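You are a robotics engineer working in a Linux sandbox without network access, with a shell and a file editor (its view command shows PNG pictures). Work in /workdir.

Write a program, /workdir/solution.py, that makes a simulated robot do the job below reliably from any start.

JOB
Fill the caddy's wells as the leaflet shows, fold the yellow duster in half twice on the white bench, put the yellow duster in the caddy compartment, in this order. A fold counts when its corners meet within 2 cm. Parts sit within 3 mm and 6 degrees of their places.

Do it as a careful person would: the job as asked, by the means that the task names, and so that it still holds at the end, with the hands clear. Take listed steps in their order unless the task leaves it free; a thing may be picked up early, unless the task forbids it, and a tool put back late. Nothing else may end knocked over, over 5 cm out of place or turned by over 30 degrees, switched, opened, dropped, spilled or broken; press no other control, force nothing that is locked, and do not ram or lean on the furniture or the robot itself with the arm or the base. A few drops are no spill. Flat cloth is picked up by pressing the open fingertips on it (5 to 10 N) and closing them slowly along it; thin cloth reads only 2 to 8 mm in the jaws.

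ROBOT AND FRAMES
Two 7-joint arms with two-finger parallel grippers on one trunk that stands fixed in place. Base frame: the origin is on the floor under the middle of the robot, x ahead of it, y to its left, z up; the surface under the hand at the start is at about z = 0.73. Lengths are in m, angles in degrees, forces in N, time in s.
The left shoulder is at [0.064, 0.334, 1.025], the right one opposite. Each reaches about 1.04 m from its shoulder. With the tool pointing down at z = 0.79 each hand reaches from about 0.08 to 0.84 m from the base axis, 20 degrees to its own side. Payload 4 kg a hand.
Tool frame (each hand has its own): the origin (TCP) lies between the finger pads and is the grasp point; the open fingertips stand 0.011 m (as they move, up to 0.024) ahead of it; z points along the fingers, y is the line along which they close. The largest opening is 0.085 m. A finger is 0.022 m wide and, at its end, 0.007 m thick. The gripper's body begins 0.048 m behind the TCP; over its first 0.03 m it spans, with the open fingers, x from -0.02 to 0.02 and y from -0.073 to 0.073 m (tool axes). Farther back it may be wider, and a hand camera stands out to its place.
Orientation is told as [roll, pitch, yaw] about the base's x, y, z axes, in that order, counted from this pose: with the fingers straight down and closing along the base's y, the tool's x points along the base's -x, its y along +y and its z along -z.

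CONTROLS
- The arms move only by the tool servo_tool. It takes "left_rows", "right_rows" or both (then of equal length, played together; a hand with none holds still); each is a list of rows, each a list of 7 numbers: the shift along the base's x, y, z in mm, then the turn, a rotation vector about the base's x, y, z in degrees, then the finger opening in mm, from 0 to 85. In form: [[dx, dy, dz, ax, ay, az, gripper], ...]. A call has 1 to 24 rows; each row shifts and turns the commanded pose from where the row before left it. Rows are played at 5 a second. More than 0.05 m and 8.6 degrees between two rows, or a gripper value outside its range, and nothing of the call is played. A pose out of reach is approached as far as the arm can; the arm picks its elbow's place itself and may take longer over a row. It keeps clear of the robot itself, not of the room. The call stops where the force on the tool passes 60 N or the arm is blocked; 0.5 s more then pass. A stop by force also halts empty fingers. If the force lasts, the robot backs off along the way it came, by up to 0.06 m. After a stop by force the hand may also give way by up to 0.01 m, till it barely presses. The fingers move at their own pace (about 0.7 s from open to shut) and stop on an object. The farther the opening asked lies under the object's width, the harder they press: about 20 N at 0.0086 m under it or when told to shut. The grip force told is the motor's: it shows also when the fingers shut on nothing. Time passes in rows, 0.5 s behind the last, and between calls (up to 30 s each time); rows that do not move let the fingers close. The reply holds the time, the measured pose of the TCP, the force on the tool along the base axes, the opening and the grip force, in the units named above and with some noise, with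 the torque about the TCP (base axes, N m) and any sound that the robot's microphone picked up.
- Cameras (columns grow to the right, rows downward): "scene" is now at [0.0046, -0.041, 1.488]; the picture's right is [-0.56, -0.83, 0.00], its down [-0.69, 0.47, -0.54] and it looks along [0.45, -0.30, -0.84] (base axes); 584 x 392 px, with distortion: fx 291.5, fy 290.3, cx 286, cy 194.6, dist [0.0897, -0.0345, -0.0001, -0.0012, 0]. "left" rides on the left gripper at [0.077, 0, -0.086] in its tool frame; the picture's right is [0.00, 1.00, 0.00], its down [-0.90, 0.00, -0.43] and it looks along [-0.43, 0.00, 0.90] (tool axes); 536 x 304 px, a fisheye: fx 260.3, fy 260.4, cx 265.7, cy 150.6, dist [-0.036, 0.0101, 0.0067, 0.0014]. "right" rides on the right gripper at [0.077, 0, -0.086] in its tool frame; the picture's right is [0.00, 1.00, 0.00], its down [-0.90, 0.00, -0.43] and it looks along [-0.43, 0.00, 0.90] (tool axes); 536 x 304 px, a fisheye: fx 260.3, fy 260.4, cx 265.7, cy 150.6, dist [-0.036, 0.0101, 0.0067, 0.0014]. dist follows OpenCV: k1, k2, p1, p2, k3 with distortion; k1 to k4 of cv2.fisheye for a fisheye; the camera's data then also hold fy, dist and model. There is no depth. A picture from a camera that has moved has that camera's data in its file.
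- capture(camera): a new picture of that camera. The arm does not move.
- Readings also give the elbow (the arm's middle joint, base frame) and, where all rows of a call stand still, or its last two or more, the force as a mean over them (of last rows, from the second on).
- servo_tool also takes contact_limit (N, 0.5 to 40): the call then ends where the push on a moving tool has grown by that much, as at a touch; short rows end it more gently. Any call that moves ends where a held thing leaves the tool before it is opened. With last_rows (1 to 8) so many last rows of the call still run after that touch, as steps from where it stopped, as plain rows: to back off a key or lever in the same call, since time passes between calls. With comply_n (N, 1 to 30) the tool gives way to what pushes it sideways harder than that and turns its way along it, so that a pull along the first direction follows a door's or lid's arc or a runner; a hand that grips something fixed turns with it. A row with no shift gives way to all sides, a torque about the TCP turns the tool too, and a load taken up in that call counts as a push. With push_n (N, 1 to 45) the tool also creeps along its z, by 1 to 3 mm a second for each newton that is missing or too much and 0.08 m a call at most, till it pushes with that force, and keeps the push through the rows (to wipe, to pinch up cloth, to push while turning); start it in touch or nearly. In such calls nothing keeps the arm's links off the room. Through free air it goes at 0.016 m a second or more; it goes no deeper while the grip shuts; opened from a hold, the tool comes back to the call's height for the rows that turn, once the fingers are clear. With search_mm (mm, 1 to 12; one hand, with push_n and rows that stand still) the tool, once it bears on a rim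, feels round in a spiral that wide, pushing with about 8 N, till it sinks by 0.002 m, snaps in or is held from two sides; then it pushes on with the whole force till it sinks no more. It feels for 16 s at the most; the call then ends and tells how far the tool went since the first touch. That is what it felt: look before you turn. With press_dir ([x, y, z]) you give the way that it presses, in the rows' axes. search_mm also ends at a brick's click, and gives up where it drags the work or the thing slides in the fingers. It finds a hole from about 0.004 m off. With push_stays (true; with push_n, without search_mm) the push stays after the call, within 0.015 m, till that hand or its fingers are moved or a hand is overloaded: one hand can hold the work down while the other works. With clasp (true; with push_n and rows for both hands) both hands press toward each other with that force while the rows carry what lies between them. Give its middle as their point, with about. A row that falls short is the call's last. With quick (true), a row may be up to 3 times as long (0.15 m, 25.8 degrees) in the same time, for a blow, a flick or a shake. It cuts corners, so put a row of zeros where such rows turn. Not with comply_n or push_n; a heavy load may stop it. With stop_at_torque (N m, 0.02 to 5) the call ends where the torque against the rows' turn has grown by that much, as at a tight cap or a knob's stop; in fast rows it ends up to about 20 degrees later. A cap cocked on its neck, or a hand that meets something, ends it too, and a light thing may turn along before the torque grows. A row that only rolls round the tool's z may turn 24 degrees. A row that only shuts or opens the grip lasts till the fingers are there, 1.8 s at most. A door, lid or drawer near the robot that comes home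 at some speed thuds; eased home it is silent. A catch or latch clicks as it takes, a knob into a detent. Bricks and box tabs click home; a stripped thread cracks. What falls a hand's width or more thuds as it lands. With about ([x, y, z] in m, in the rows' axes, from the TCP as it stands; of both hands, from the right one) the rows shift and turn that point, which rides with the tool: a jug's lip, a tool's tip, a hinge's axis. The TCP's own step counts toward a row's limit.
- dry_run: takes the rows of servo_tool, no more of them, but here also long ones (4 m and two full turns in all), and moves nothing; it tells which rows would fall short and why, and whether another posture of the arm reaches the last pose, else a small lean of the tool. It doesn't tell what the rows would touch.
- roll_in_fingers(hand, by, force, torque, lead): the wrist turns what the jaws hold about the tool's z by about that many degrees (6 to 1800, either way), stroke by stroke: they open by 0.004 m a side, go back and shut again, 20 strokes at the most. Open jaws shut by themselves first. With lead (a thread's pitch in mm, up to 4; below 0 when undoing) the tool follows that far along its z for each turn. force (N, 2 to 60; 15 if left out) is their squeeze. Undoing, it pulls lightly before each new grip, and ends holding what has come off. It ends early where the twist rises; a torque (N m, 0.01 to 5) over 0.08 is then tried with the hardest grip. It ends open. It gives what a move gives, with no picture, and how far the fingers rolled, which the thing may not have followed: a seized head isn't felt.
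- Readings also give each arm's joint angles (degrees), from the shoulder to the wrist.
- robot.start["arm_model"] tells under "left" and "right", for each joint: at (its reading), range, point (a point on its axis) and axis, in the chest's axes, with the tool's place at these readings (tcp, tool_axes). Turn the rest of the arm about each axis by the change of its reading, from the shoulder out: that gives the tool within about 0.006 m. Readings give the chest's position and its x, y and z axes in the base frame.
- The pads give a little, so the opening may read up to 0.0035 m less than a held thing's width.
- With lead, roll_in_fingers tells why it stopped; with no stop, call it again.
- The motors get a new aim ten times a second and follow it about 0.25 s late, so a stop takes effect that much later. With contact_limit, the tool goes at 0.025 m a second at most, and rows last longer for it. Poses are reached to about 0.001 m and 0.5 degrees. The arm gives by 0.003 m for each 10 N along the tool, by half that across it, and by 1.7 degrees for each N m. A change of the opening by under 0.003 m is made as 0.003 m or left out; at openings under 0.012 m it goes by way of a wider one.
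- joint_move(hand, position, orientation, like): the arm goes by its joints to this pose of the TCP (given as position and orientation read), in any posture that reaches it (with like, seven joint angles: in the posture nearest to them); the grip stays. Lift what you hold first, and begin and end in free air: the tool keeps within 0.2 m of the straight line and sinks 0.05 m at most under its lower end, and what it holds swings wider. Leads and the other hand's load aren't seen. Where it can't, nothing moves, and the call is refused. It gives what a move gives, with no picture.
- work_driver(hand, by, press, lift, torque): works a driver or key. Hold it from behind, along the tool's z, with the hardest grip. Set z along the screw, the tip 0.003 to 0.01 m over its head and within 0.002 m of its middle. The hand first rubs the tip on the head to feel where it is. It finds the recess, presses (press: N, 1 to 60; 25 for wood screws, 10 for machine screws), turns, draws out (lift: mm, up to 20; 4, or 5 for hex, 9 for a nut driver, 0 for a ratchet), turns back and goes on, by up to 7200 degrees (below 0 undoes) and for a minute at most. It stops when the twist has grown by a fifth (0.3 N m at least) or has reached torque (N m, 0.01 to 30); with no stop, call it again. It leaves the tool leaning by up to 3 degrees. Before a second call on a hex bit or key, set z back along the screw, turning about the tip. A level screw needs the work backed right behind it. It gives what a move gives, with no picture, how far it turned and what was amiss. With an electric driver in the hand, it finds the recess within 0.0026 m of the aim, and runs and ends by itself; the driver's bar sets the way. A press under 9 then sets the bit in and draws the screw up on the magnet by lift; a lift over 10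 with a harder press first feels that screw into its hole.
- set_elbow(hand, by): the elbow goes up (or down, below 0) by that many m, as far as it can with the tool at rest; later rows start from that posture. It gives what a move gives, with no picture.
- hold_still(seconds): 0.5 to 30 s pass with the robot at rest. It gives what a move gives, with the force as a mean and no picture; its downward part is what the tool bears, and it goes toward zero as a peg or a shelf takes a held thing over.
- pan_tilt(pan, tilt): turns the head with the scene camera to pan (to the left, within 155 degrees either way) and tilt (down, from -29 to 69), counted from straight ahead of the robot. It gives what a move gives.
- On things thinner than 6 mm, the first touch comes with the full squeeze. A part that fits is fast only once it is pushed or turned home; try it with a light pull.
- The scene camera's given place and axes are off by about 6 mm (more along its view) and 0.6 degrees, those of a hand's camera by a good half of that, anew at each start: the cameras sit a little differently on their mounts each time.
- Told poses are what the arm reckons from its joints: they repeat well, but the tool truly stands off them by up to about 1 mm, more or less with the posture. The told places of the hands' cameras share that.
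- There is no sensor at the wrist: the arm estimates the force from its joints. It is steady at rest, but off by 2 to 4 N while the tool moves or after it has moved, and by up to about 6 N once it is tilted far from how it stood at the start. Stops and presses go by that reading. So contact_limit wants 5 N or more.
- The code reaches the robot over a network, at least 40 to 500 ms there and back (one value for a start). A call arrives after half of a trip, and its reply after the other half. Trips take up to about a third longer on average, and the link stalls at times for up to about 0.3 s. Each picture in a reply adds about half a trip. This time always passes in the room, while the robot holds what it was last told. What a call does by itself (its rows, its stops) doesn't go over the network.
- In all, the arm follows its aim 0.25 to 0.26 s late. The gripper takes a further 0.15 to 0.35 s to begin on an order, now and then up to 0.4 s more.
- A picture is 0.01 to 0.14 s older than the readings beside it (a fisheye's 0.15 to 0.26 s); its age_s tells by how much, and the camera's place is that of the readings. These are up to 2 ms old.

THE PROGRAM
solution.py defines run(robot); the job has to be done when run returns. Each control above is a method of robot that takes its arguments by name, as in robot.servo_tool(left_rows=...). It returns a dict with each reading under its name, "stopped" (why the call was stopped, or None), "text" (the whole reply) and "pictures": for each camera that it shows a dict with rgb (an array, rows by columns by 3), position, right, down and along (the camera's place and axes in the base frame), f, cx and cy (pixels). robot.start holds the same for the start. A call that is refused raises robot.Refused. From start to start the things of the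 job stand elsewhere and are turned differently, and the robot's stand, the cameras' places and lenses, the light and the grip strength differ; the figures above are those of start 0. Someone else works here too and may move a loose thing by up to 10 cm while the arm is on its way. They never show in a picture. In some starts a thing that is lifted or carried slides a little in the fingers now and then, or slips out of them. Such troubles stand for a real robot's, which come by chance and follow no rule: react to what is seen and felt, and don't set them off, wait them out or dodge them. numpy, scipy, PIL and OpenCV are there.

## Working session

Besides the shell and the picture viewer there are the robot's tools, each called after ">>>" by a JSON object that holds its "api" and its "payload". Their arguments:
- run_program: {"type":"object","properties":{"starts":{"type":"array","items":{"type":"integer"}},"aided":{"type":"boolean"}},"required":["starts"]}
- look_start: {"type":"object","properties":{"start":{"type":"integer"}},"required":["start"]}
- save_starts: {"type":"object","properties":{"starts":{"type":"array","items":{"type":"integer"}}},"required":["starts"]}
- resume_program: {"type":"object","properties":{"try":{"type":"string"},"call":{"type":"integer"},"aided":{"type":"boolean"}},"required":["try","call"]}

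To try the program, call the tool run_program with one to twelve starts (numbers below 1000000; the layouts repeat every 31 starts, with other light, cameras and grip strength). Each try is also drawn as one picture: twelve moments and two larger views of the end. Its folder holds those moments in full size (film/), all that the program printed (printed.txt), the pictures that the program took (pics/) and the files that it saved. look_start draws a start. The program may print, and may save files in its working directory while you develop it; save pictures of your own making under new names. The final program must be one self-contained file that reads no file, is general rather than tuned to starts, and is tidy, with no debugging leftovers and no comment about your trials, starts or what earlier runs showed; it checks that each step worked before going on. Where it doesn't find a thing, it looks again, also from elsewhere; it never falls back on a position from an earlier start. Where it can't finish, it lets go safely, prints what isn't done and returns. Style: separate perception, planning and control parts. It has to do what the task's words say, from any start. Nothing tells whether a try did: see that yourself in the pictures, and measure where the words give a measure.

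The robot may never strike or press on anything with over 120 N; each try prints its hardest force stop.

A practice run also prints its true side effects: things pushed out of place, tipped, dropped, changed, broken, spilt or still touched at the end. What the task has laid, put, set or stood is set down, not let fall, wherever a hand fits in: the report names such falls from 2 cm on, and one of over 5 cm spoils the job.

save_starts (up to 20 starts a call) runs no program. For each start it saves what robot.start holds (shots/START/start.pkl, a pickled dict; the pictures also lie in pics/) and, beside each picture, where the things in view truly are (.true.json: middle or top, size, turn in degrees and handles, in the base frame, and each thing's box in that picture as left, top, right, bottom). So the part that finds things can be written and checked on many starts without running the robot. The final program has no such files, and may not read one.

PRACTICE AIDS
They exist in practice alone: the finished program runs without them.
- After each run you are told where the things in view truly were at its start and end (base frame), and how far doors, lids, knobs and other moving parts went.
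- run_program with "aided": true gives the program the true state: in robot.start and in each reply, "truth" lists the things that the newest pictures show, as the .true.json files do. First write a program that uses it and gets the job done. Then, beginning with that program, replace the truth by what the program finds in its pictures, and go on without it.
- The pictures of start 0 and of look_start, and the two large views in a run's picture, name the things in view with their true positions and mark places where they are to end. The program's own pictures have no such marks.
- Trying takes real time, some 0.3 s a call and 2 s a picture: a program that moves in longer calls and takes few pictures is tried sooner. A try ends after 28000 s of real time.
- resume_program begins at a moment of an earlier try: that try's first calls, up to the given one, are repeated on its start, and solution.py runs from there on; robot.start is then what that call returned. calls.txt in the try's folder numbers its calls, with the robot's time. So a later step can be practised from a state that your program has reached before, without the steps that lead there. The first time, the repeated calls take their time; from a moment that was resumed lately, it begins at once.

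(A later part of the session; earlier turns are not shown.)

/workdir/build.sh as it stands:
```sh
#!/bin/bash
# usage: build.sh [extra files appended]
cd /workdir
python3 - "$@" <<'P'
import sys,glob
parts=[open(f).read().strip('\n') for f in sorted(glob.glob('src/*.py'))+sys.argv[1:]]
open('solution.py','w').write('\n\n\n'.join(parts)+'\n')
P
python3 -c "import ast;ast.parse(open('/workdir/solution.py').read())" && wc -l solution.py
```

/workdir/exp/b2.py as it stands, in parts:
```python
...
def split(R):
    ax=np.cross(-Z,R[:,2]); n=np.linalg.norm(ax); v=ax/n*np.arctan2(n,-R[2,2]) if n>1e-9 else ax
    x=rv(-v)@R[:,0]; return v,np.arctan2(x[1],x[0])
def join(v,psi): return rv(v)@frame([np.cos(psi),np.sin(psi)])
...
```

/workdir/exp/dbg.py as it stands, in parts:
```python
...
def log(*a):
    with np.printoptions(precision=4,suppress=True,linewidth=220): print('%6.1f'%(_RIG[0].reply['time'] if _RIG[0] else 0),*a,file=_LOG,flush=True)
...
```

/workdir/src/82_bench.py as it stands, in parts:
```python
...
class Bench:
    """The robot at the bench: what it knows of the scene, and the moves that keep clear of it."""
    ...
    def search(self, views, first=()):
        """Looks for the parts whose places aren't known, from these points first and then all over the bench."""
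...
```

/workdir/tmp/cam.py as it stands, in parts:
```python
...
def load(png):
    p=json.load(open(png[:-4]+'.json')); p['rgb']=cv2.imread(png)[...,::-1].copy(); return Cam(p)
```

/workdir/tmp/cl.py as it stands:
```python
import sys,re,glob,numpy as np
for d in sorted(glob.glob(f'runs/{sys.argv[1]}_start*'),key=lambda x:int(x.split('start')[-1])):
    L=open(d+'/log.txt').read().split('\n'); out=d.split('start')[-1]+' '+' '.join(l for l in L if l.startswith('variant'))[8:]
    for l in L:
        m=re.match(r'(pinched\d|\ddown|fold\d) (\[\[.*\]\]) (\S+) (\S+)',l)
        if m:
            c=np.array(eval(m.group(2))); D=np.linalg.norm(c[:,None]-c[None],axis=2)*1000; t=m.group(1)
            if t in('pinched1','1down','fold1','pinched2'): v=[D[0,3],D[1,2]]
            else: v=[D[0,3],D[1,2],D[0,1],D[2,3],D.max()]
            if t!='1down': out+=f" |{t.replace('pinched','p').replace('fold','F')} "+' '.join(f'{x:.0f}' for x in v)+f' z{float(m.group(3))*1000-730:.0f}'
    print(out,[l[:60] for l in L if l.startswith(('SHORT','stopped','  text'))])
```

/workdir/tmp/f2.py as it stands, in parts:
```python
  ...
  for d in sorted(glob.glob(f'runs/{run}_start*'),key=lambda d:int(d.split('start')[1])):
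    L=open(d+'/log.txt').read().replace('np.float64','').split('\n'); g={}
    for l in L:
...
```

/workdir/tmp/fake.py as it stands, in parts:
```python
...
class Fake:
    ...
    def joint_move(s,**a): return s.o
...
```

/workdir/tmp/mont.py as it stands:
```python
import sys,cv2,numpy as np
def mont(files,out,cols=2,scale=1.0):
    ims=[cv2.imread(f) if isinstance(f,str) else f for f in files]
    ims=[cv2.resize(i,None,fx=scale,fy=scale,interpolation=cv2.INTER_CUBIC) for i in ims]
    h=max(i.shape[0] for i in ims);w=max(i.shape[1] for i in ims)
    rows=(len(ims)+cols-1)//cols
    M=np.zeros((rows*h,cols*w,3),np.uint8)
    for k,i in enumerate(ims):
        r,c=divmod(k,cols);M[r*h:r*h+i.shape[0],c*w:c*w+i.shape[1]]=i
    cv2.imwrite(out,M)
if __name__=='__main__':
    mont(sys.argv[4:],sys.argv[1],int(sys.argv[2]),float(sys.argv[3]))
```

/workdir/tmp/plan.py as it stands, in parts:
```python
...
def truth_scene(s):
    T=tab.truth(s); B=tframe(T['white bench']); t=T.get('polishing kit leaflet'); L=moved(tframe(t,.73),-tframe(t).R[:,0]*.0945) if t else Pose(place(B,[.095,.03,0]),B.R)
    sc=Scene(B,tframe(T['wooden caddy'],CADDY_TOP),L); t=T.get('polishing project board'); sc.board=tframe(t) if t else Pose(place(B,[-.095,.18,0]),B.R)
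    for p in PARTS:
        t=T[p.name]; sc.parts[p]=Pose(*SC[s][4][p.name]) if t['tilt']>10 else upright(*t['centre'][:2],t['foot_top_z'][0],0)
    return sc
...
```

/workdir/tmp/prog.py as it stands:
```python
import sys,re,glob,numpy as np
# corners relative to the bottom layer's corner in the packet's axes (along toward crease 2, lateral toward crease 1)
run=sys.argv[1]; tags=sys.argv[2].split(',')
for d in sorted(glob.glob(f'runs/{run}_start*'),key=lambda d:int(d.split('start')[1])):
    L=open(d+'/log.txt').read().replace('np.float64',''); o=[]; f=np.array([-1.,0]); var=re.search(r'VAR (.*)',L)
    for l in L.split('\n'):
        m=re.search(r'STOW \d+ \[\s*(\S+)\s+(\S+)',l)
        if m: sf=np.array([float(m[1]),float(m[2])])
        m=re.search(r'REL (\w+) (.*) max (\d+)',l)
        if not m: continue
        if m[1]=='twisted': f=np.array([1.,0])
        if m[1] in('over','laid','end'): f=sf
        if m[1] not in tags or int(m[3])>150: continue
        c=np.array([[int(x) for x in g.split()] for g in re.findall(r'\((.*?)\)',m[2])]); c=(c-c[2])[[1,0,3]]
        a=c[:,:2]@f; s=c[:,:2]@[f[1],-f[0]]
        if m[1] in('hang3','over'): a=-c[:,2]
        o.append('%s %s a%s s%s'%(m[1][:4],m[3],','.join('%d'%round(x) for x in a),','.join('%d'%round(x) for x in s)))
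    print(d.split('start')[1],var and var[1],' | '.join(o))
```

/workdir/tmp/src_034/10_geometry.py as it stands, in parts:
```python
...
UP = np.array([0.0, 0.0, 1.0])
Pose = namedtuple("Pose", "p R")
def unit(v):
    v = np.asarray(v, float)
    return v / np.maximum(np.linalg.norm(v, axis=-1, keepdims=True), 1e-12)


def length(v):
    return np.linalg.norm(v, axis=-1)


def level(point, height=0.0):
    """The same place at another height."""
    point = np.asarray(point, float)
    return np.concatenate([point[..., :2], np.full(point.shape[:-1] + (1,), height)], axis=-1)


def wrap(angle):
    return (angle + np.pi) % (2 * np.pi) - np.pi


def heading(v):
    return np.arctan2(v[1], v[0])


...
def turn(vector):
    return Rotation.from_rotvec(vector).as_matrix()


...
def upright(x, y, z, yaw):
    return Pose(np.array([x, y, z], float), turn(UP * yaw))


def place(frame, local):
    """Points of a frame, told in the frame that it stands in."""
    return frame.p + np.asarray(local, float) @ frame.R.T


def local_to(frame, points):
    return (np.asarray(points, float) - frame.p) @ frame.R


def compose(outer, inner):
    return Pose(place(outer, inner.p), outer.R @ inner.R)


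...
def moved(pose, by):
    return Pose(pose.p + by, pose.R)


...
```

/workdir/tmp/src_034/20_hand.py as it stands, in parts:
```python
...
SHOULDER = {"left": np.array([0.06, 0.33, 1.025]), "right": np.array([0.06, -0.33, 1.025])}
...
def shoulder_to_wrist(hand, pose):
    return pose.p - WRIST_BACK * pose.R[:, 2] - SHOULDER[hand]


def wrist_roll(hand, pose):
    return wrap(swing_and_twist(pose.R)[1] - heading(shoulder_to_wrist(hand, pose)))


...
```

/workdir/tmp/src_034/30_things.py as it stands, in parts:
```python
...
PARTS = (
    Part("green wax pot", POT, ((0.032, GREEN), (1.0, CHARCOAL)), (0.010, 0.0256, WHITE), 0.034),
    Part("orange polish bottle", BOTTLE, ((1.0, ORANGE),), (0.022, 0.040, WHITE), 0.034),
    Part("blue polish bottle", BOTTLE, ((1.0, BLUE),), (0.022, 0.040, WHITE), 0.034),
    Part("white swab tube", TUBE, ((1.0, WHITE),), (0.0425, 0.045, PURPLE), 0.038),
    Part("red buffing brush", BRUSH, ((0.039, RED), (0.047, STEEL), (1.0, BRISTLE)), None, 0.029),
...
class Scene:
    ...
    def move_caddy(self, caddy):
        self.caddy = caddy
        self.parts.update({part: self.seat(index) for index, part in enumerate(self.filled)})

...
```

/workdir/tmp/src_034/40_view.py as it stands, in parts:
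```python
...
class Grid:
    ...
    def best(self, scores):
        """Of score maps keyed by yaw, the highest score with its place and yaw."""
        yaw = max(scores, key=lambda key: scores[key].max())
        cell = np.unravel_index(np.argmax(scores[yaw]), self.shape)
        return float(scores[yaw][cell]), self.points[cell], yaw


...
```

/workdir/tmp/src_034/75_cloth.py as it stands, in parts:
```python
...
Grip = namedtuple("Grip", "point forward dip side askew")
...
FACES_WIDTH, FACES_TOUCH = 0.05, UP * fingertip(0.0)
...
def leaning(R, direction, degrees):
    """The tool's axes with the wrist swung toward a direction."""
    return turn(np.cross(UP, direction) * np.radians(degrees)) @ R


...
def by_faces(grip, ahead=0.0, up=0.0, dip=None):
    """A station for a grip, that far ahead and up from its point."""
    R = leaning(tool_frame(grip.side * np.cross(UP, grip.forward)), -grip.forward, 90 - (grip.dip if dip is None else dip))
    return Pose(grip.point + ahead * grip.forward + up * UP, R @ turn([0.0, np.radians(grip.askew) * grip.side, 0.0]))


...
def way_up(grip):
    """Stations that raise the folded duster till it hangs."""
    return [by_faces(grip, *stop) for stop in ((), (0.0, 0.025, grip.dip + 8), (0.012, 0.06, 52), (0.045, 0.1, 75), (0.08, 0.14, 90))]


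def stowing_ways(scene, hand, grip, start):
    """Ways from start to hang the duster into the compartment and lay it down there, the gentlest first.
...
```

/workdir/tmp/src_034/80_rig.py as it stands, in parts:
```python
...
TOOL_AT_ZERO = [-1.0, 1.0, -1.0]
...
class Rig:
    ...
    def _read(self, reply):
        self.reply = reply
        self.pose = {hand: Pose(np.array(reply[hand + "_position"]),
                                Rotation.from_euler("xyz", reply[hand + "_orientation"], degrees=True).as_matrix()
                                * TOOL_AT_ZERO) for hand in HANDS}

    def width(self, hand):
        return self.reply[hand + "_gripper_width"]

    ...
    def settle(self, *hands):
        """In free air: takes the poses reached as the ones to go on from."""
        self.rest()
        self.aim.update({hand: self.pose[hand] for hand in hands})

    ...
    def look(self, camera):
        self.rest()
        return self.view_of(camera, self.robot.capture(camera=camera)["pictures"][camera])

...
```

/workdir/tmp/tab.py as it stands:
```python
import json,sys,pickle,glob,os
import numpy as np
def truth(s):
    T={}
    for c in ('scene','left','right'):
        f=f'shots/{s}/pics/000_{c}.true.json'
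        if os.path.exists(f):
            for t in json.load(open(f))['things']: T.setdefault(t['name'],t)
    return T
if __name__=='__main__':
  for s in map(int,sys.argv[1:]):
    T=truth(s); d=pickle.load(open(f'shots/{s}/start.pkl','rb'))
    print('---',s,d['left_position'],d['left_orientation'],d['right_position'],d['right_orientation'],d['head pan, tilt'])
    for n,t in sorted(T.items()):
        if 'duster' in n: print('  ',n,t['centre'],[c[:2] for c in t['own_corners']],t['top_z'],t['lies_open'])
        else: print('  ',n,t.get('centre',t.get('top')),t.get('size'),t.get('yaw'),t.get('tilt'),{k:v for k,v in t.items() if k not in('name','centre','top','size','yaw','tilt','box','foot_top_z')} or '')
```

```bash
cd /workdir; for r in 033 034; do for d in runs/${r}_*; do grep -E "FACES|LOW|JOINTS|REARR|UNWIND" $d/log.txt | awk '/FACES/{n++} n==1' | sed 's/np.float64//g; s/  */ /g; s/\. / /g; s/\.\]/]/g; s/^ //' | cut -d' ' -f2- | sed 's/\] .*/]/; s/ None//; s/) \[.*/)/; s/FACES//' | tr '\n' '|' | sed "s/^/${d#runs/}/" | cut -c1-200; echo; done; done | grep .; cat > tmp/u11.py <<'E'
from dev import *
import re
o=[]
for d in glob.glob('runs/035_*'):
    for l in open(d+'/log.txt'):
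        if 'BENCH' in l: b=upright(*map(float,re.search(r'\[(.*)\]',l)[1].split()),np.pi/4)
        if 'TRY' in l:
            w=l.split(); y,a=float(w[2]),int(w[3]); lo,hi=[list(map(int,x.split())) for x in l.split('|')[1:]]
            g=Grip(place(b,[-.304,y,.002]),b.R[:,0],18,-1,a); p=compose(by_faces(g),Pose(-FACES_TOUCH,np.eye(3))); v=shoulder_to_wrist('right',p)
            o.append((round(np.degrees(wrap(heading(p.R[:,2])-heading(v)))),round(length(v)*100),a,lo[5],'F'*(hi[5]<0)))
print(' '.join('%d/%d/%d:%d%s'%x for x in sorted(o)))
E
python3 tmp/u11.py
```

```text
033_start0 (-304 -145) (18, -1, 0)|LOW [-145 75 -8 121 -36 54 92]|JOINTS [ -4 68 23 70 -2 88 -63]|REARRANGE [ -3 -8 44 128 6 58 -42]|REARRANGED [-64 -4 -11 126 -1 58 -32]|
033_start1 (-304 -150) (18, -1, 0)|LOW [-138 74 -1 121 -43 60 100]|JOINTS [ -5 68 24 69 -3 89 -62]|REARRANGE [-19 3 43 122 -9 67 -26]|REARRANGED [-76 4 -16 120 -6 66 -31]|
033_start10 (-304 -90) (18, -1, 0)|LOW [-80 108 -56 129 7 -12 27]|JOINTS [ 41 74 34 35 -17 78 -62]|REARRANGE [ 47 40 57 81 -33 77 -31]|REARRANGED [ 27 32 18 79 -10 71 -50]|
033_start12 (-304 -136) (18, -1, 22)|LOW [-115 74 10 109 -38 77 93]|JOINTS [-14 73 29 60 -19 102 -54]|REARRANGE [-20 14 55 117 -18 77 -10]|REARRANGED [-78 12 -15 115 -8 73 -27]|
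033_start13 (-304 -73) (18, -1, 0)|LOW [-94 100 -57 115 8 18 24]|JOINTS [ 29 74 12 35 10 88 -62]|REARRANGE [-20 31 -36 86 19 69 -59]|REARRANGED [ 10 26 12 88 -6 67 -38]|
033_start17 (-304 -144) (18, -1, 12)|LOW [-126 74 7 116 -42 69 98]|JOINTS [-13 71 25 62 -11 98 -58]|REARRANGE [-12 4 50 122 -8 67 -21]|REARRANGED [-73 4 -15 120 -5 66 -27]|
033_start19 (-304 -152) (18, -1, 0)|LOW [-79 92 -50 109 -38 21 62]|JOINTS [ 33 75 29 34 -5 79 -55]|
033_start2 (-304 -58) (18, -1, 0)|LOW [-89 106 -47 135 27 -12 13]|JOINTS [ 39 74 25 34 -9 88 -67]|
033_start28 (-304 -52) (18, -1, 0)|LOW [-85 119 -49 137 7 -19 39]|JOINTS [ 26 79 -56 34 -117 -91 86]|REARRANGE [ -16 48 -69 79 -136 -83 84]|REARRANGED [ 24 30 11 81 -6 69 -57]|
033_start3 (-304 -65) (18, -1, 0)|LOW [-57 94 -41 128 54 -36 -32]|JOINTS [ 37 72 9 35 7 71 -72]|REARRANGE [ 51 62 92 70 -64 101 -22]|REARRANGED [ 32 39 29 68 -18 77 -49]|
033_start5 (-304 -156) (18, -1, 0)|LOW [-86 102 -60 113 3 11 24]|JOINTS [ 28 74 15 34 7 76 -62]|
033_start6 (-304 -95) (18, -1, 0)|LOW [-89 105 -53 128 -5 -2 41]|JOINTS [ 40 75 34 35 -15 87 -61]|
034_start133 (-304 -161) (18, -1, 22)|LOW [-148 82 -30 112 -1 58 53]|JOINTS [-28 68 -7 65 3 95 -74]|
034_start181 (-304 -57) (18, -1, 0)|LOW [-77 104 -54 126 37 -12 -7]|JOINTS [ 25 71 5 38 2 85 -66]|
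034_start227 (-304 -77) (18, -1, 0)|LOW [-81 109 -56 128 4 -10 30]|JOINTS [ 33 68 24 45 -25 70 -57]|
034_start284 (-304 -158) (18, -1, 0)|LOW [-79 92 -50 110 -45 20 68]|JOINTS [ 21 68 21 44 -21 69 -48]|
034_start313 (-304 -64) (18, -1, 0)|LOW [-64 101 -50 127 43 -24 -16]|JOINTS [ 30 70 7 37 -9 68 -65]|
034_start51 (-304 -36) (18, -1, 0)|LOW [-94 99 -53 122 -4 12 38]|JOINTS [ 26 73 15 40 0 95 -60]|
034_start78 (-304 -64) (18, -1, 0)|LOW [-80 108 -56 126 16 -11 16]|JOINTS [ 28 70 19 40 -11 84 -62]|
034_start81 (-304 -145) (18, -1, 0)|LOW [-84 98 -56 114 -23 12 49]|JOINTS [ 20 70 18 41 -8 82 -54]|
034_start96 (-304 -57) (18, -1, 0)|LOW [-63 103 -50 131 35 -30 -8]|JOINTS [ 32 68 13 44 -10 76 -66]|
51/32/0:-33 53/27/0:-20 57/36/0:-20 60/30/0:-25 60/30/0:-24F 61/39/0:-11 65/34/0:-15 65/34/0:-14 69/37/0:-6 70/37/12:78 72/28/0:-13 74/32/12:-10 74/41/12:60 75/32/0:-7F 75/32/0:-7F 75/32/0:-7F 78/35/12:-1 78/35/12:0F 78/36/0:1 78/36/0:2 78/36/0:2 78/45/12:52 79/40/0:9 79/40/0:10 82/39/12:54 82/39/12:66 83/43/22:71 84/44/12:57 86/37/22:14F 86/47/22:61 88/34/12:65 89/51/22:58 90/38/12:26 90/38/12:26 90/38/12:27 90/41/22:50 90/41/22:52 91/42/12:54 91/42/12:61 92/42/12:58 93/45/22:59 93/45/22:66 93/47/12:35 93/47/12:53 95/49/22:62 98/39/22:64 100/43/22:53 100/43/22:53 100/43/22:53 101/48/22:63 101/48/22:65 101/48/22:66 102/52/22:56 102/52/22:66
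```

```bash
cd /workdir; python3 tmp/prog.py 034 fold2,twisted,dragged,clamped,hang3,laid,end | cut -c1-330; python3 tmp/prog.py 033 fold2,twisted,dragged,end | cut -c1-250; awk '$1>480 && $1<560' runs/034_start313/log.txt | grep -v 'STOP.*changed by' | sed 's/np.float64//g; s/  */ /g' | cut -c1-150
```

```text
51 [0.0, -0.005, 0.035, 0.08] fold 28 a-4,-24,-21 s-3,8,18
78 [0.028, 0.005, 0.005, 0.08] fold 14 a-1,-3,4 s-3,2,11 | twis 14 a-2,-2,5 s-2,3,10 | clam 13 a0,0,6 s-3,1,8 | hang 14 a-1,-1,6 s-2,3,10 | laid 11 a0,3,7 s-2,1,7 | end 14 a-1,-2,8 s-2,3,9
81 [0.028, 0.005, 0.005, 0.08] fold 13 a-3,-13,-8 s-1,3,10 | twis 13 a-3,-13,-9 s-2,2,10 | clam 14 a-2,-10,-7 s-1,2,10 | hang 14 a-3,-11,-9 s-2,0,7
96 [0.028, -0.005, 0.035, 0.08] fold 11 a-3,-10,-6 s-3,1,7 | drag 10 a-3,-10,-6 s-4,0,5 | twis 9 a-2,-9,-3 s-2,1,6 | clam 11 a-2,-7,-3 s-3,-1,7 | hang 11 a-1,-7,-4 s-3,-1,6 | laid 13 a2,1,3 s-4,-3,2 | end 8 a-2,-7,0 s-3,-2,2
120 [0.028, -0.005, 0.035, 0.08] 
130 [0.042, 0.005, 0.005, 0.08] 
133 [0.042, 0.005, 0.005, 0.08] fold 11 a-3,-2,2 s-3,-6,4 | twis 11 a-3,-1,2 s-3,-7,3 | clam 10 a-3,-1,2 s-3,-6,4 | hang 10 a-4,1,2 s-4,-7,3 | laid 10 a-2,0,2 s-3,-9,1 | end 13 a-3,0,9 s-2,-6,2
156 [0.042, -0.005, 0.035, 0.08] 
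181 [0.042, -0.005, 0.035, 0.08] fold 10 a-3,-8,-4 s-1,-2,7 | twis 10 a-2,-7,-3 s-3,-3,5 | clam 9 a-2,-7,-3 s-3,-3,5 | hang 9 a-2,-4,-1 s-2,-3,5 | laid 8 a-3,-3,-1 s-2,-4,4 | end 10 a-2,-6,1 s0,-2,5
227 [0.0, -0.005, 0.035, 0.0] fold 10 a-4,-9,-4 s-1,-2,5 | twis 9 a-4,-9,-5 s0,-1,6 | clam 10 a-4,-7,-4 s1,-2,6 | hang 25 a-3,-7,-3 s-2,-3,5 | laid 15 a-2,-1,3 s-1,-4,4 | end 9 a-4,-8,-2 s-2,-5,2
284 [0.028, -0.005, 0.035, 0.0] fold 9 a-4,-6,-1 s-2,-4,3 | twis 10 a-3,-5,-1 s-2,-5,3 | clam 10 a-3,-5,-1 s-1,-5,4 | hang 9 a-5,-5,-2 s-1,-5,3 | laid 9 a-2,-1,0 s-2,-6,3 | end 10 a-3,-4,2 s-2,-6,2
313 [0.042, 0.005, 0.005, 0.0] fold 15 a-5,-15,-11 s-3,-6,2 | drag 13 a-4,-12,-8 s-4,-7,1 | twis 13 a-4,-12,-7 s-4,-6,2 | clam 13 a-3,-11,-6 s-4,-7,2 | hang 11 a-4,-8,-5 s-3,-7,0 | laid 13 a-2,-5,-2 s-4,-9,-2 | end 11 a-3,-8,0 s-2,-7,-1
0 (-0.17, 6, 1) fold 10 a-3,-2,3 s-3,-10,-2 | twis 11 a-3,-2,3 s-3,-11,-3 | drag 11 a-3,-2,3 s-3,-11,-3 | end 15 a-3,2,8 s-5,-15,-9
1 (-0.18, 6, 0) fold 7 a-4,-7,-3 s-1,-1,5 | twis 7 a-3,-5,-1 s-2,-2,4 | drag 7 a-3,-6,-2 s-2,-2,4 | end 17 a16,4,10 s-8,-9,-3
2 (-0.17, 6, 1) fold 9 a-2,-3,3 s-3,-7,-1 | drag 9 a-2,-3,2 s-2,-7,0 | twis 9 a-3,-4,3 s-3,-8,-2 | drag 9 a-2,-4,3 s-2,-8,-2
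3 (-0.18, 6, 1) fold 36 a-5,-20,-30 s0,0,22 | drag 36 a-6,-21,-30 s-2,0,20 | twis 34 a-5,-20,-28 s-1,0,19 | drag 35 a-5,-21,-29 s-2,-1,19
5 (-0.17, 6, 0) fold 10 a-4,-9,-4 s0,2,8 | twis 8 a-3,-7,-3 s0,1,7 | drag 8 a-5,-7,-3 s0,1,7 | end 9 a-4,-6,0 s-6,-7,-1
6 (-0.18, 3, 0) fold 11 a-3,-9,-2 s-2,0,9 | twis 11 a-4,-8,-2 s-1,0,9 | drag 11 a-3,-7,-1 s0,1,10
10 (-0.17, 10, 0) fold 11 a-2,-9,-4 s-3,0,9 | drag 11 a-3,-9,-3 s-4,-3,7 | twis 10 a-2,-7,-1 s-5,-4,4 | drag 10 a-2,-9,-3 s-4,-4,4 | end 9 a-3,-5,2 s-5,-7,-2
12 (-0.18, 10, 1) fold 8 a-5,-5,-3 s-1,-2,6 | twis 8 a-4,-3,0 s-2,-4,3 | drag 7 a-4,-4,-2 s-2,-3,4 | end 8 a-3,0,4 s-4,-8,-2
13 (-0.18, 10, 1) fold 11 a-4,-3,1 s-2,-1,7 | twis 11 a-4,-2,2 s-3,-4,6 | drag 11 a-5,-3,1 s-3,-3,6 | end 15 a-1,6,12 s-10,-13,-6
17 (-0.17, 3, 1) fold 7 a-5,-2,-1 s-1,-7,-1 | twis 8 a-4,-2,2 s0,-8,-3 | drag 8 a-4,-2,2 s0,-8,-3 | end 17 a-7,-3,0 s-8,-17,-11
19 (-0.18, 6, 1) fold 10 a-4,-5,1 s-3,-4,4 | twis 10 a-4,-4,3 s-2,-4,3 | drag 10 a-5,-5,2 s-3,-4,3 | end 19 a0,5,13 s-11,-18,-12
28 (-0.17, 3, 1) fold 10 a-4,-9,-5 s-3,-6,3 | drag 10 a-4,-9,-5 s-2,-5,4 | twis 10 a-3,-8,-5 s-3,-6,4 | drag 10 a-3,-7,-5 s-2,-6,4 | end 10 a-3,-6,-1 s-3,-7,2
 486.6 PRESS [((-0.2), 0, (5.5))]
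 496.4 FIND 1 (array([1, 1, 1, 1]), '(-234 -193) (-108 -185) (-121 -61) (-244 -64)', array([ 3., 1., -1., 5.]))
 496.4 REL dragged (-108 -185 2) (-116 -182 2) (-120 -178 1) (-112 -177 4) max 13 top 18 
 503.4 GLANCE (array([0, 1, 1, 0]), '(-231 -196) (-107 -184) (-120 -59) (-243 -72)', np.True_)
 513.2 PRESS [((-0.3), 0, (6.0))]
 529.9 FIND 1 (array([1, 1, 1, 1]), '(-306 -194) (-183 -179) (-197 -46) (-323 -68)', array([ 0., 10., 4., 4.]))
 529.9 REL twisted (-324 -68 2) (-316 -70 2) (-312 -74 0) (-319 -76 4) max 13 top 18 
 529.9 TO EDGE [ 0.503 -0. 0. ]
 536.7 GLANCE (array([0, 0, 1, 1]), '(-305 -192) (-182 -176) (-195 -53) (-323 -69)', np.True_)
 536.7 FACES (-304 -85) (18, -1, 0) [0.9915 0.1305 0. ]
 543.5 LOW None [-70. 106. -60. 121. 7. -8. 22.] [0.3 0.2 1. ]
 543.5 REL low (-324 -68 2) (-316 -70 2) (-312 -74 0) (-319 -76 4) max 13 top 18 
 551.7 REL clamped (-322 -67 8) (-314 -70 6) (-311 -74 5) (-317 -76 8) max 13 top 18 
 551.7 CLAMP 3.2 [1.5 0.5 3.9]
 557.4 LIFTED 2.9
 557.4 REL hang3 (-227 -56 156) (-227 -60 152) (-227 -63 148) (-225 -63 153) max 11 top 157 
 557.4 STOW 45 [0.002 1. 0. ] 52.00000000000001
```

```bash
cd /workdir; grep -nE " 4(4[4-9]|5[0-9])\.[0-9]" runs/034_start81/calls.txt | cut -c1-110 | head -40; cat > exp/w2.py <<'E'
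def run2(robot):
    B=Bench(robot); rig=B.rig; hand='right'; rig.opening[hand]=0.0; rig.settle(hand); now=rig.aim[hand]
    log('AT',now.p,rig.reply['right_joint angles'],rig.width(hand),[j['range'] for j in robot.start.get('arm_model',{}).get('right',{}).get('joints',[])])
    out=unit(level(now.p-SHOULDER[hand])); side=np.cross(out,UP)
    C=[('same',now),('up',moved(now,UP*.12)),('right',moved(now,UP*.05+side*.2)),('left',moved(now,UP*.05-side*.15)),('near',moved(now,UP*.03-out*.15)),('upnear',moved(now,UP*.15-out*.12)),('lean30',Pose(now.p+UP*.08,leaning(now.R,-out,30))),
       ('turn',Pose(now.p,turn(UP*1.5)@now.R)),('turn-',Pose(now.p,turn(-UP*1.5)@now.R))]
    for name,pose in C:
        bearing, roll = np.degrees([heading(shoulder_to_wrist(hand, pose)), wrist_roll(hand, pose)])
        angles = Rotation.from_matrix(pose.R * TOOL_AT_ZERO).as_euler("xyz", degrees=True); t=rig.reply['time']
        try: rig._read(rig.robot.joint_move(hand=hand, position=pose.p.tolist(), orientation=angles.tolist(), like=[bearing, 25.0, 0.0, 100.0, 0.0, 55.0, roll]))
        except rig.robot.Refused as e: log(name,e); continue
        log(name,'OK',rig.reply['right_joint angles'],rig.reply['time']-t,rig.width(hand)); rig.at_rest=False
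        v=rig.look(hand); log(TRUTH.get('yellow duster')); break
E
./build.sh exp/dbg.py exp/cl.py exp/w2.py
```

```text
311:311 444.5 s servo_tool
312:312 445.3 s servo_tool
313:313 445.4 s capture
314:314 450.5 s servo_tool
315:315 450.6 s capture
316:316 450.8 s dry_run
317:317 451.0 s dry_run
318:318 451.1 s dry_run
319:319 451.2 s dry_run
320:320 452.6 s servo_tool
321:321 453.7 s hold_still
322:322 456.7 s set_elbow
323:323 457.8 s hold_still
324:324 458.0 s dry_run
325:325 458.1 s dry_run
326:326 458.3 s dry_run
327:327 458.4 s dry_run
328:328 459.6 s servo_tool
2595 solution.py
```

>>> {"api": "resume_program", "payload": {"try": "034_start81", "call": 321, "aided": true}}

```text
start 81: the program ran to its end; ended at 455 s after 9 calls; force stops 0; side effects: duster is still touched; picture: runs/036_start81/film.png
truly, at the start (base frame, m): wooden caddy middle [0.511, -0.021, 0.752], turned 147.0 degrees; green wax pot middle [0.523, 0.328, 0.752], turned 32.0 degrees; orange polish bottle middle [0.632, 0.134, 0.777], turned -131.0 degrees; blue polish bottle middle [0.45, 0.202, 0.777], turned 92.0 degrees; white swab tube middle [0.557, 0.286, 0.764], turned 134.0 degrees; red buffing brush middle [0.759, 0.035, 0.766], turned -139.0 degrees; yellow duster middle [0.723, -0.131, 0.73], its own corners [[0.54, -0.129, 0.731], [0.713, -0.308, 0.731], [0.897, -0.135, 0.731], [0.723, 0.045, 0.731]], 100% lying open; white bench top [0.689, 0.014, 0.73], turned -45.0 degrees; caddy compartment top [0.526, 0.001, 0.745], turned 147.0 degrees; polishing project board middle [0.494, 0.074, 0.734], turned -45.0 degrees; polishing kit leaflet middle [0.801, 0.169, 0.863], turned -45.0 degrees; door lever middle [0.538, 0.625, 1.021], turned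 to -0.0 degrees (shut 0.0, open 40.0)
truly, at the end (base frame, m): wooden caddy middle [0.511, -0.021, 0.752], turned 147.0 degrees; green wax pot middle [0.536, -0.146, 0.769], turned -8.0 degrees; orange polish bottle middle [0.493, -0.118, 0.785], turned -151.0 degrees; blue polish bottle middle [0.452, -0.092, 0.785], turned 121.0 degrees; white swab tube middle [0.415, -0.068, 0.781], turned 93.0 degrees; red buffing brush middle [0.38, -0.045, 0.783], turned -169.0 degrees; yellow duster middle [0.629, -0.239, 0.883], its own corners [[0.584, -0.201, 0.945], [0.58, -0.203, 0.938], [0.58, -0.206, 0.934], [0.59, -0.205, 0.944]], 12% lying open; white bench top [0.689, 0.014, 0.73], turned -45.0 degrees; caddy compartment top [0.525, 0.001, 0.745], turned 147.0 degrees; door lever middle [0.538, 0.625, 1.021], turned to -0.0 degrees (shut 0.0, open 40.0); polishing project board middle [0.494, 0.074, 0.734], turned -45.0 degrees; light switch rocker middle [0.766, 0.342, 1.193], turned to 7.0 degrees (shut -7.0, open 7.0); door middle [0.334, 0.829, 0.999], turned to 0.0 degrees (shut 0.0, open 100.0)
truly, parts that move: door lever turns from 0 (shut) to 40 (open) degrees: -0 at the start, -0 to -0 on the way, -0 at the end; door turns from 0 (shut) to 100 (open) degrees: 0 at the start, 0 to 0 on the way, 0 at the end; light switch rocker turns from -7 (shut) to 7 (open) degrees: 7 at the start, 7 to 7 on the way, 7 at the end
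```

```bash
cd /workdir; cut -c1-250 runs/036_start81/log.txt; cat tmp/ik.py | head -60; python3 - <<'E'
import pickle
d=pickle.load(open('/workdir/shots/0/start.pkl','rb')); print(d['arm_model']['right'])
E
```

```text
 453.7 AT [ 0.608  -0.2205  0.9601] [-17.3, 54.7, -70.8, 67.5, -129.5, -88.3, 97.4] 0.0028 []
 453.7 same it found no way there; nothing moved
 453.7 up it found no way there; nothing moved
 453.7 right it found no way there; nothing moved
 453.7 left it found no way there; nothing moved
 453.7 near it found no way there; nothing moved
 453.7 upnear it found no way there; nothing moved
 453.7 lean30 it found no way there; nothing moved
 453.7 turn it found no way there; nothing moved
 453.7 turn- it found no way there; nothing moved
 453.7 END cpu 1
from plan import *
M=pickle.load(open('shots/0/start.pkl','rb'))['arm_model']['right']
Q0=np.radians(M['at']); RG=np.radians(M['range']); PT=np.array(M['point'])+[0,0,1.025]; AX=unit(np.array(M['axis'])); TCP=Pose(np.array(M['tcp'])+[0,0,1.025],np.array(M['tool_axes']).T)
def fk(q):
    F=Pose(np.zeros(3),np.eye(3)); pts=[];axs=[]
    for k in range(7):
        pts.append(place(F,PT[k])); axs.append(F.R@AX[k]); R=turn(AX[k]*(q[k]-Q0[k])); F=compose(F,Pose(PT[k]-R@PT[k],R))
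    return compose(F,TCP),np.array(pts),np.array(axs)
def ik(q,goal,n=30):
    for _ in range(n):
        T,p,a=fk(q); e=np.r_[goal.p-T.p,0.3*turn_vector(goal.R@T.R.T)]
        if length(e)<1e-4: break
        J=np.vstack([np.cross(a,T.p-p).T,0.3*a.T]); q=np.clip(q+J.T@np.linalg.solve(J@J.T+1e-4*np.eye(6),e),RG[:,0],RG[:,1])
    return q,length(e)
def faces_R(bench,yaw,pitch,side):
    f=bench.R@along(np.radians(yaw)); return leaning(tool_frame(side*np.cross(UP,f)),-f,90-pitch)
if __name__=='__main__':
  for s in (0,9,2,3,5):
    B=truth_scene(s).bench
    for y in (-0.15,-0.06):
      for pitch in (15,30):
        o=[]
        for yaw in (-20,0,20,40):
          for side in (1,-1):
            g=place(B,[-0.325,y,0.01]); R=faces_R(B,yaw,pitch,side); top=Pose(g+UP*0.13,tool_frame(R[:,0]))
            q=Q0.copy(); ax,_=turning('right',TCP,top,Q0[6])
            for t in np.linspace(0,1,15): q,e=ik(q,Pose(TCP.p+(top.p-TCP.p)*t,ax(t)))
            for P in in_rows([top,Pose(g,R)]): q,e=ik(q,P)
            mg=np.degrees(np.minimum(q-RG[:,0],RG[:,1]-q)); o.append('%d%s %s j%d:%d'%(yaw,'L' if side>0 else 'R','ok' if e<1e-3 else 'NO',mg.argmin()+1,mg.min()))
        print(s,y,pitch,' | '.join(o))
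{'at': [-16.24, 9.88, 24.0, 99.69, -4.29, 71.3, -138.7], 'range': [[-175.0, 175.0], [-126.0, 126.0], [-175.0, 175.0], [2.0, 145.0], [-175.0, 175.0], [-117.0, 117.0], [-175.0, 175.0]], 'point': [[0.06, -0.33, -0.1284], [0.0585, -0.3352, 0.0], [0.0914, -0.3514, 0.2073], [0.1301, -0.3566, 0.4141], [0.2826, -0.482, 0.3468], [0.3581, -0.548, 0.3129], [0.3584, -0.5478, 0.1454]], 'axis': [[0.0, 0.0, 1.0], [0.2796, 0.9601, 0.0], [-0.1648, 0.048, -0.9852], [0.6401, 0.7651, -0.0698], [-0.712, 0.6249, 0.3204], [0.6599, 0.7514, 0.001], [-0.0009, -0.0006, 1.0]], 'slides': [False, False, False, False, False, False, False], 'tcp': [0.3585, -0.5477, 0.0034], 'tool_axes': [[-1.0, -0.0001, -0.0009], [-0.0001, 1.0, 0.0006], [0.0009, 0.0006, -1.0]]}
```

```bash
cd /workdir; cat > tmp/u12.py <<'E'
from plan import *
hand='right'
for s in map(int,sys.argv[1:]) if sys.argv[1:] else range(31):
    sc=truth_scene(s); sc.filled=list(PARTS); sc.move_caddy(sc.caddy); o=[]
    for askew in (0,12,22):
        grip=Grip(place(sc.bench,[-.304,-0.12,.002]),sc.bench.R[:,0],18,-1,askew); best={}
        for cost,way,forward in stowing_ways(sc,hand,grip,way_up(grip)[-1]):
            k=round(np.degrees(heading(forward@sc.bench.R))/90); lw=abs(forward@sc.caddy.R[:,1])>.7
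            best.setdefault(k,'%s%s%d'%('ALBRB'[k if k>=0 else 4+k if k>-2 else 2],'=' if lw else '|',round(np.degrees(np.arcsin(-way[-1].R[2,2]/np.cos(np.radians(askew))))))+('o' if askew and abs(np.sin(2*(heading(forward)-heading(sc.caddy.R[:,0]))))>.1 else ''))
        o.append(' '.join(best.values()))
    print(s,np.round(local_to(sc.bench,SHOULDER[hand])[:2],2),np.round(local_to(sc.bench,sc.caddy.p)[:2],2),round(np.degrees(heading(sc.caddy.R[:,0]@sc.bench.R))),' ## '.join(o),flush=True)
E
python3 tmp/u12.py $(seq 0 15) > tmp/o0.txt 2>&1 & python3 tmp/u12.py $(seq 16 30) > tmp/o1.txt 2>&1; wait; cat tmp/o0.txt tmp/o1.txt
```

```text
0 [-0.44  0.05] [-0.14  0.18] 0 L=46 ## L=46 ## L=52o
1 [-0.44  0.05] [-0.15  0.09] 178 L=46 B|52 ## L=46 B|52 ## L=52 B|60
2 [-0.69  0.15] [-0.14  0.18] 0 L=46 A|46 ## L=46 A|46 ## A|60 L=52o
3 [-0.79  0.15] [-0.14  0.18] 0 L=46 A|52 ## L=46 A|52 ## L=46 A|60
4 [-0.69  0.15] [-0.14  0.21] -2 L=46 A|52 ## L=46 A|46 ## A|60 L=52o
5 [-0.69  0.2 ] [-0.15  0.09] 97 A=46 L|52 B=72 ## A=46 L|46 B=60 B=60o ## A=52 L|60 B=72o
6 [-0.69  0.15] [-0.17  0.2 ] -94 A=46 B=60 ## A=46 B=60 ## B=60 A=52o
7 [-0.69  0.2 ] [-0.14  0.2 ] 1 L=46 A|52 ## L=46 A|52 ## A|60 L=52o
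8 [-0.69  0.15] [-0.15  0.15] 2 L=46 A|52 ## L=46 A|52 ## A|60 L=52o
9 [-0.44 -0.  ] [-0.14  0.18] 0 L=46 A|72 ## L=46 ## L=52o
10 [-0.74  0.15] [-0.14  0.15] -178 L=46 ## L=46 ## L=72
11 [-0.69  0.2 ] [-0.14  0.17] -2 L=46 A|46 ## L=46 A|52 ## A|60 L=52o
12 [-0.44  0.05] [-0.14  0.22] 4 L=46 A|72 ## L=46 ## L=52o
13 [-0.64  0.25] [-0.15  0.17] 8 L=46 A|60 ## L=46 A|52 ## A|60 L=52o
14 [-0.64  0.25] [-0.14  0.18] 0 L=46 A|60 ## L=46 A|52 ## A|60 L=52o
15 [-0.44 -0.  ] [-0.14  0.18] 0 L=46 A|72 ## L=46 ## L=52o
16 [-0.74  0.2 ] [-0.17  0.17] -4 L=46 A|52 ## L=46 A|52 ## A|60 L=52o
17 [-0.44  0.05] [-0.14  0.16] 3 L=46 ## L=46 ## L=52o
18 [-0.69  0.15] [-0.16  0.19] -1 L=46 A|52 ## L=46 A|52 ## A|60 L=52o
19 [-0.69  0.2 ] [-0.15  0.1 ] -168 L=46 B|72 ## L=46 B|72 B|72o ## L=60 B|60 B|72o
20 [-0.64  0.25] [-0.15  0.21] 2 L=46 A|60 ## L=46 A|52 ## A|60 L=52o
21 [-0.69  0.15] [-0.15  0.19] 0 L=46 A|46 ## L=46 A|52 ## A|60 L=52o
22 [-0.69  0.15] [-0.15  0.17] 1 L=46 A|52 ## L=46 A|46 ## A|60 L=52o
23 [-0.69  0.15] [-0.14  0.18] 0 L=46 A|46 ## L=46 A|46 ## A|60 L=52o
24 [-0.69  0.15] [-0.14  0.21] -94 A=46 B=60 ## A=46 B=72 ## A=52o B=72
25 [-0.44  0.05] [-0.14  0.18] 0 L=46 ## L=46 ## L=52o
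26 [-0.74  0.2 ] [-0.14  0.18] 0 L=46 A|52 ## L=46 A|52 ## A|60 L=52o
27 [-0.44 -0.  ] [-0.14  0.18] 0 L=46 A|72 ## L=46 ## L=52o
28 [-0.74  0.1 ] [-0.16  0.17] -90 A=46 B=72 ## A=46 B=72 ## A=52o B=72
29 [-0.69  0.15] [-0.15  0.17] 1 L=46 A|52 ## L=46 A|46 ## A|60 L=52o
30 [-0.44 -0.  ] [-0.14  0.18] 0 L=46 A|72 ## L=46 ## L=52o
```

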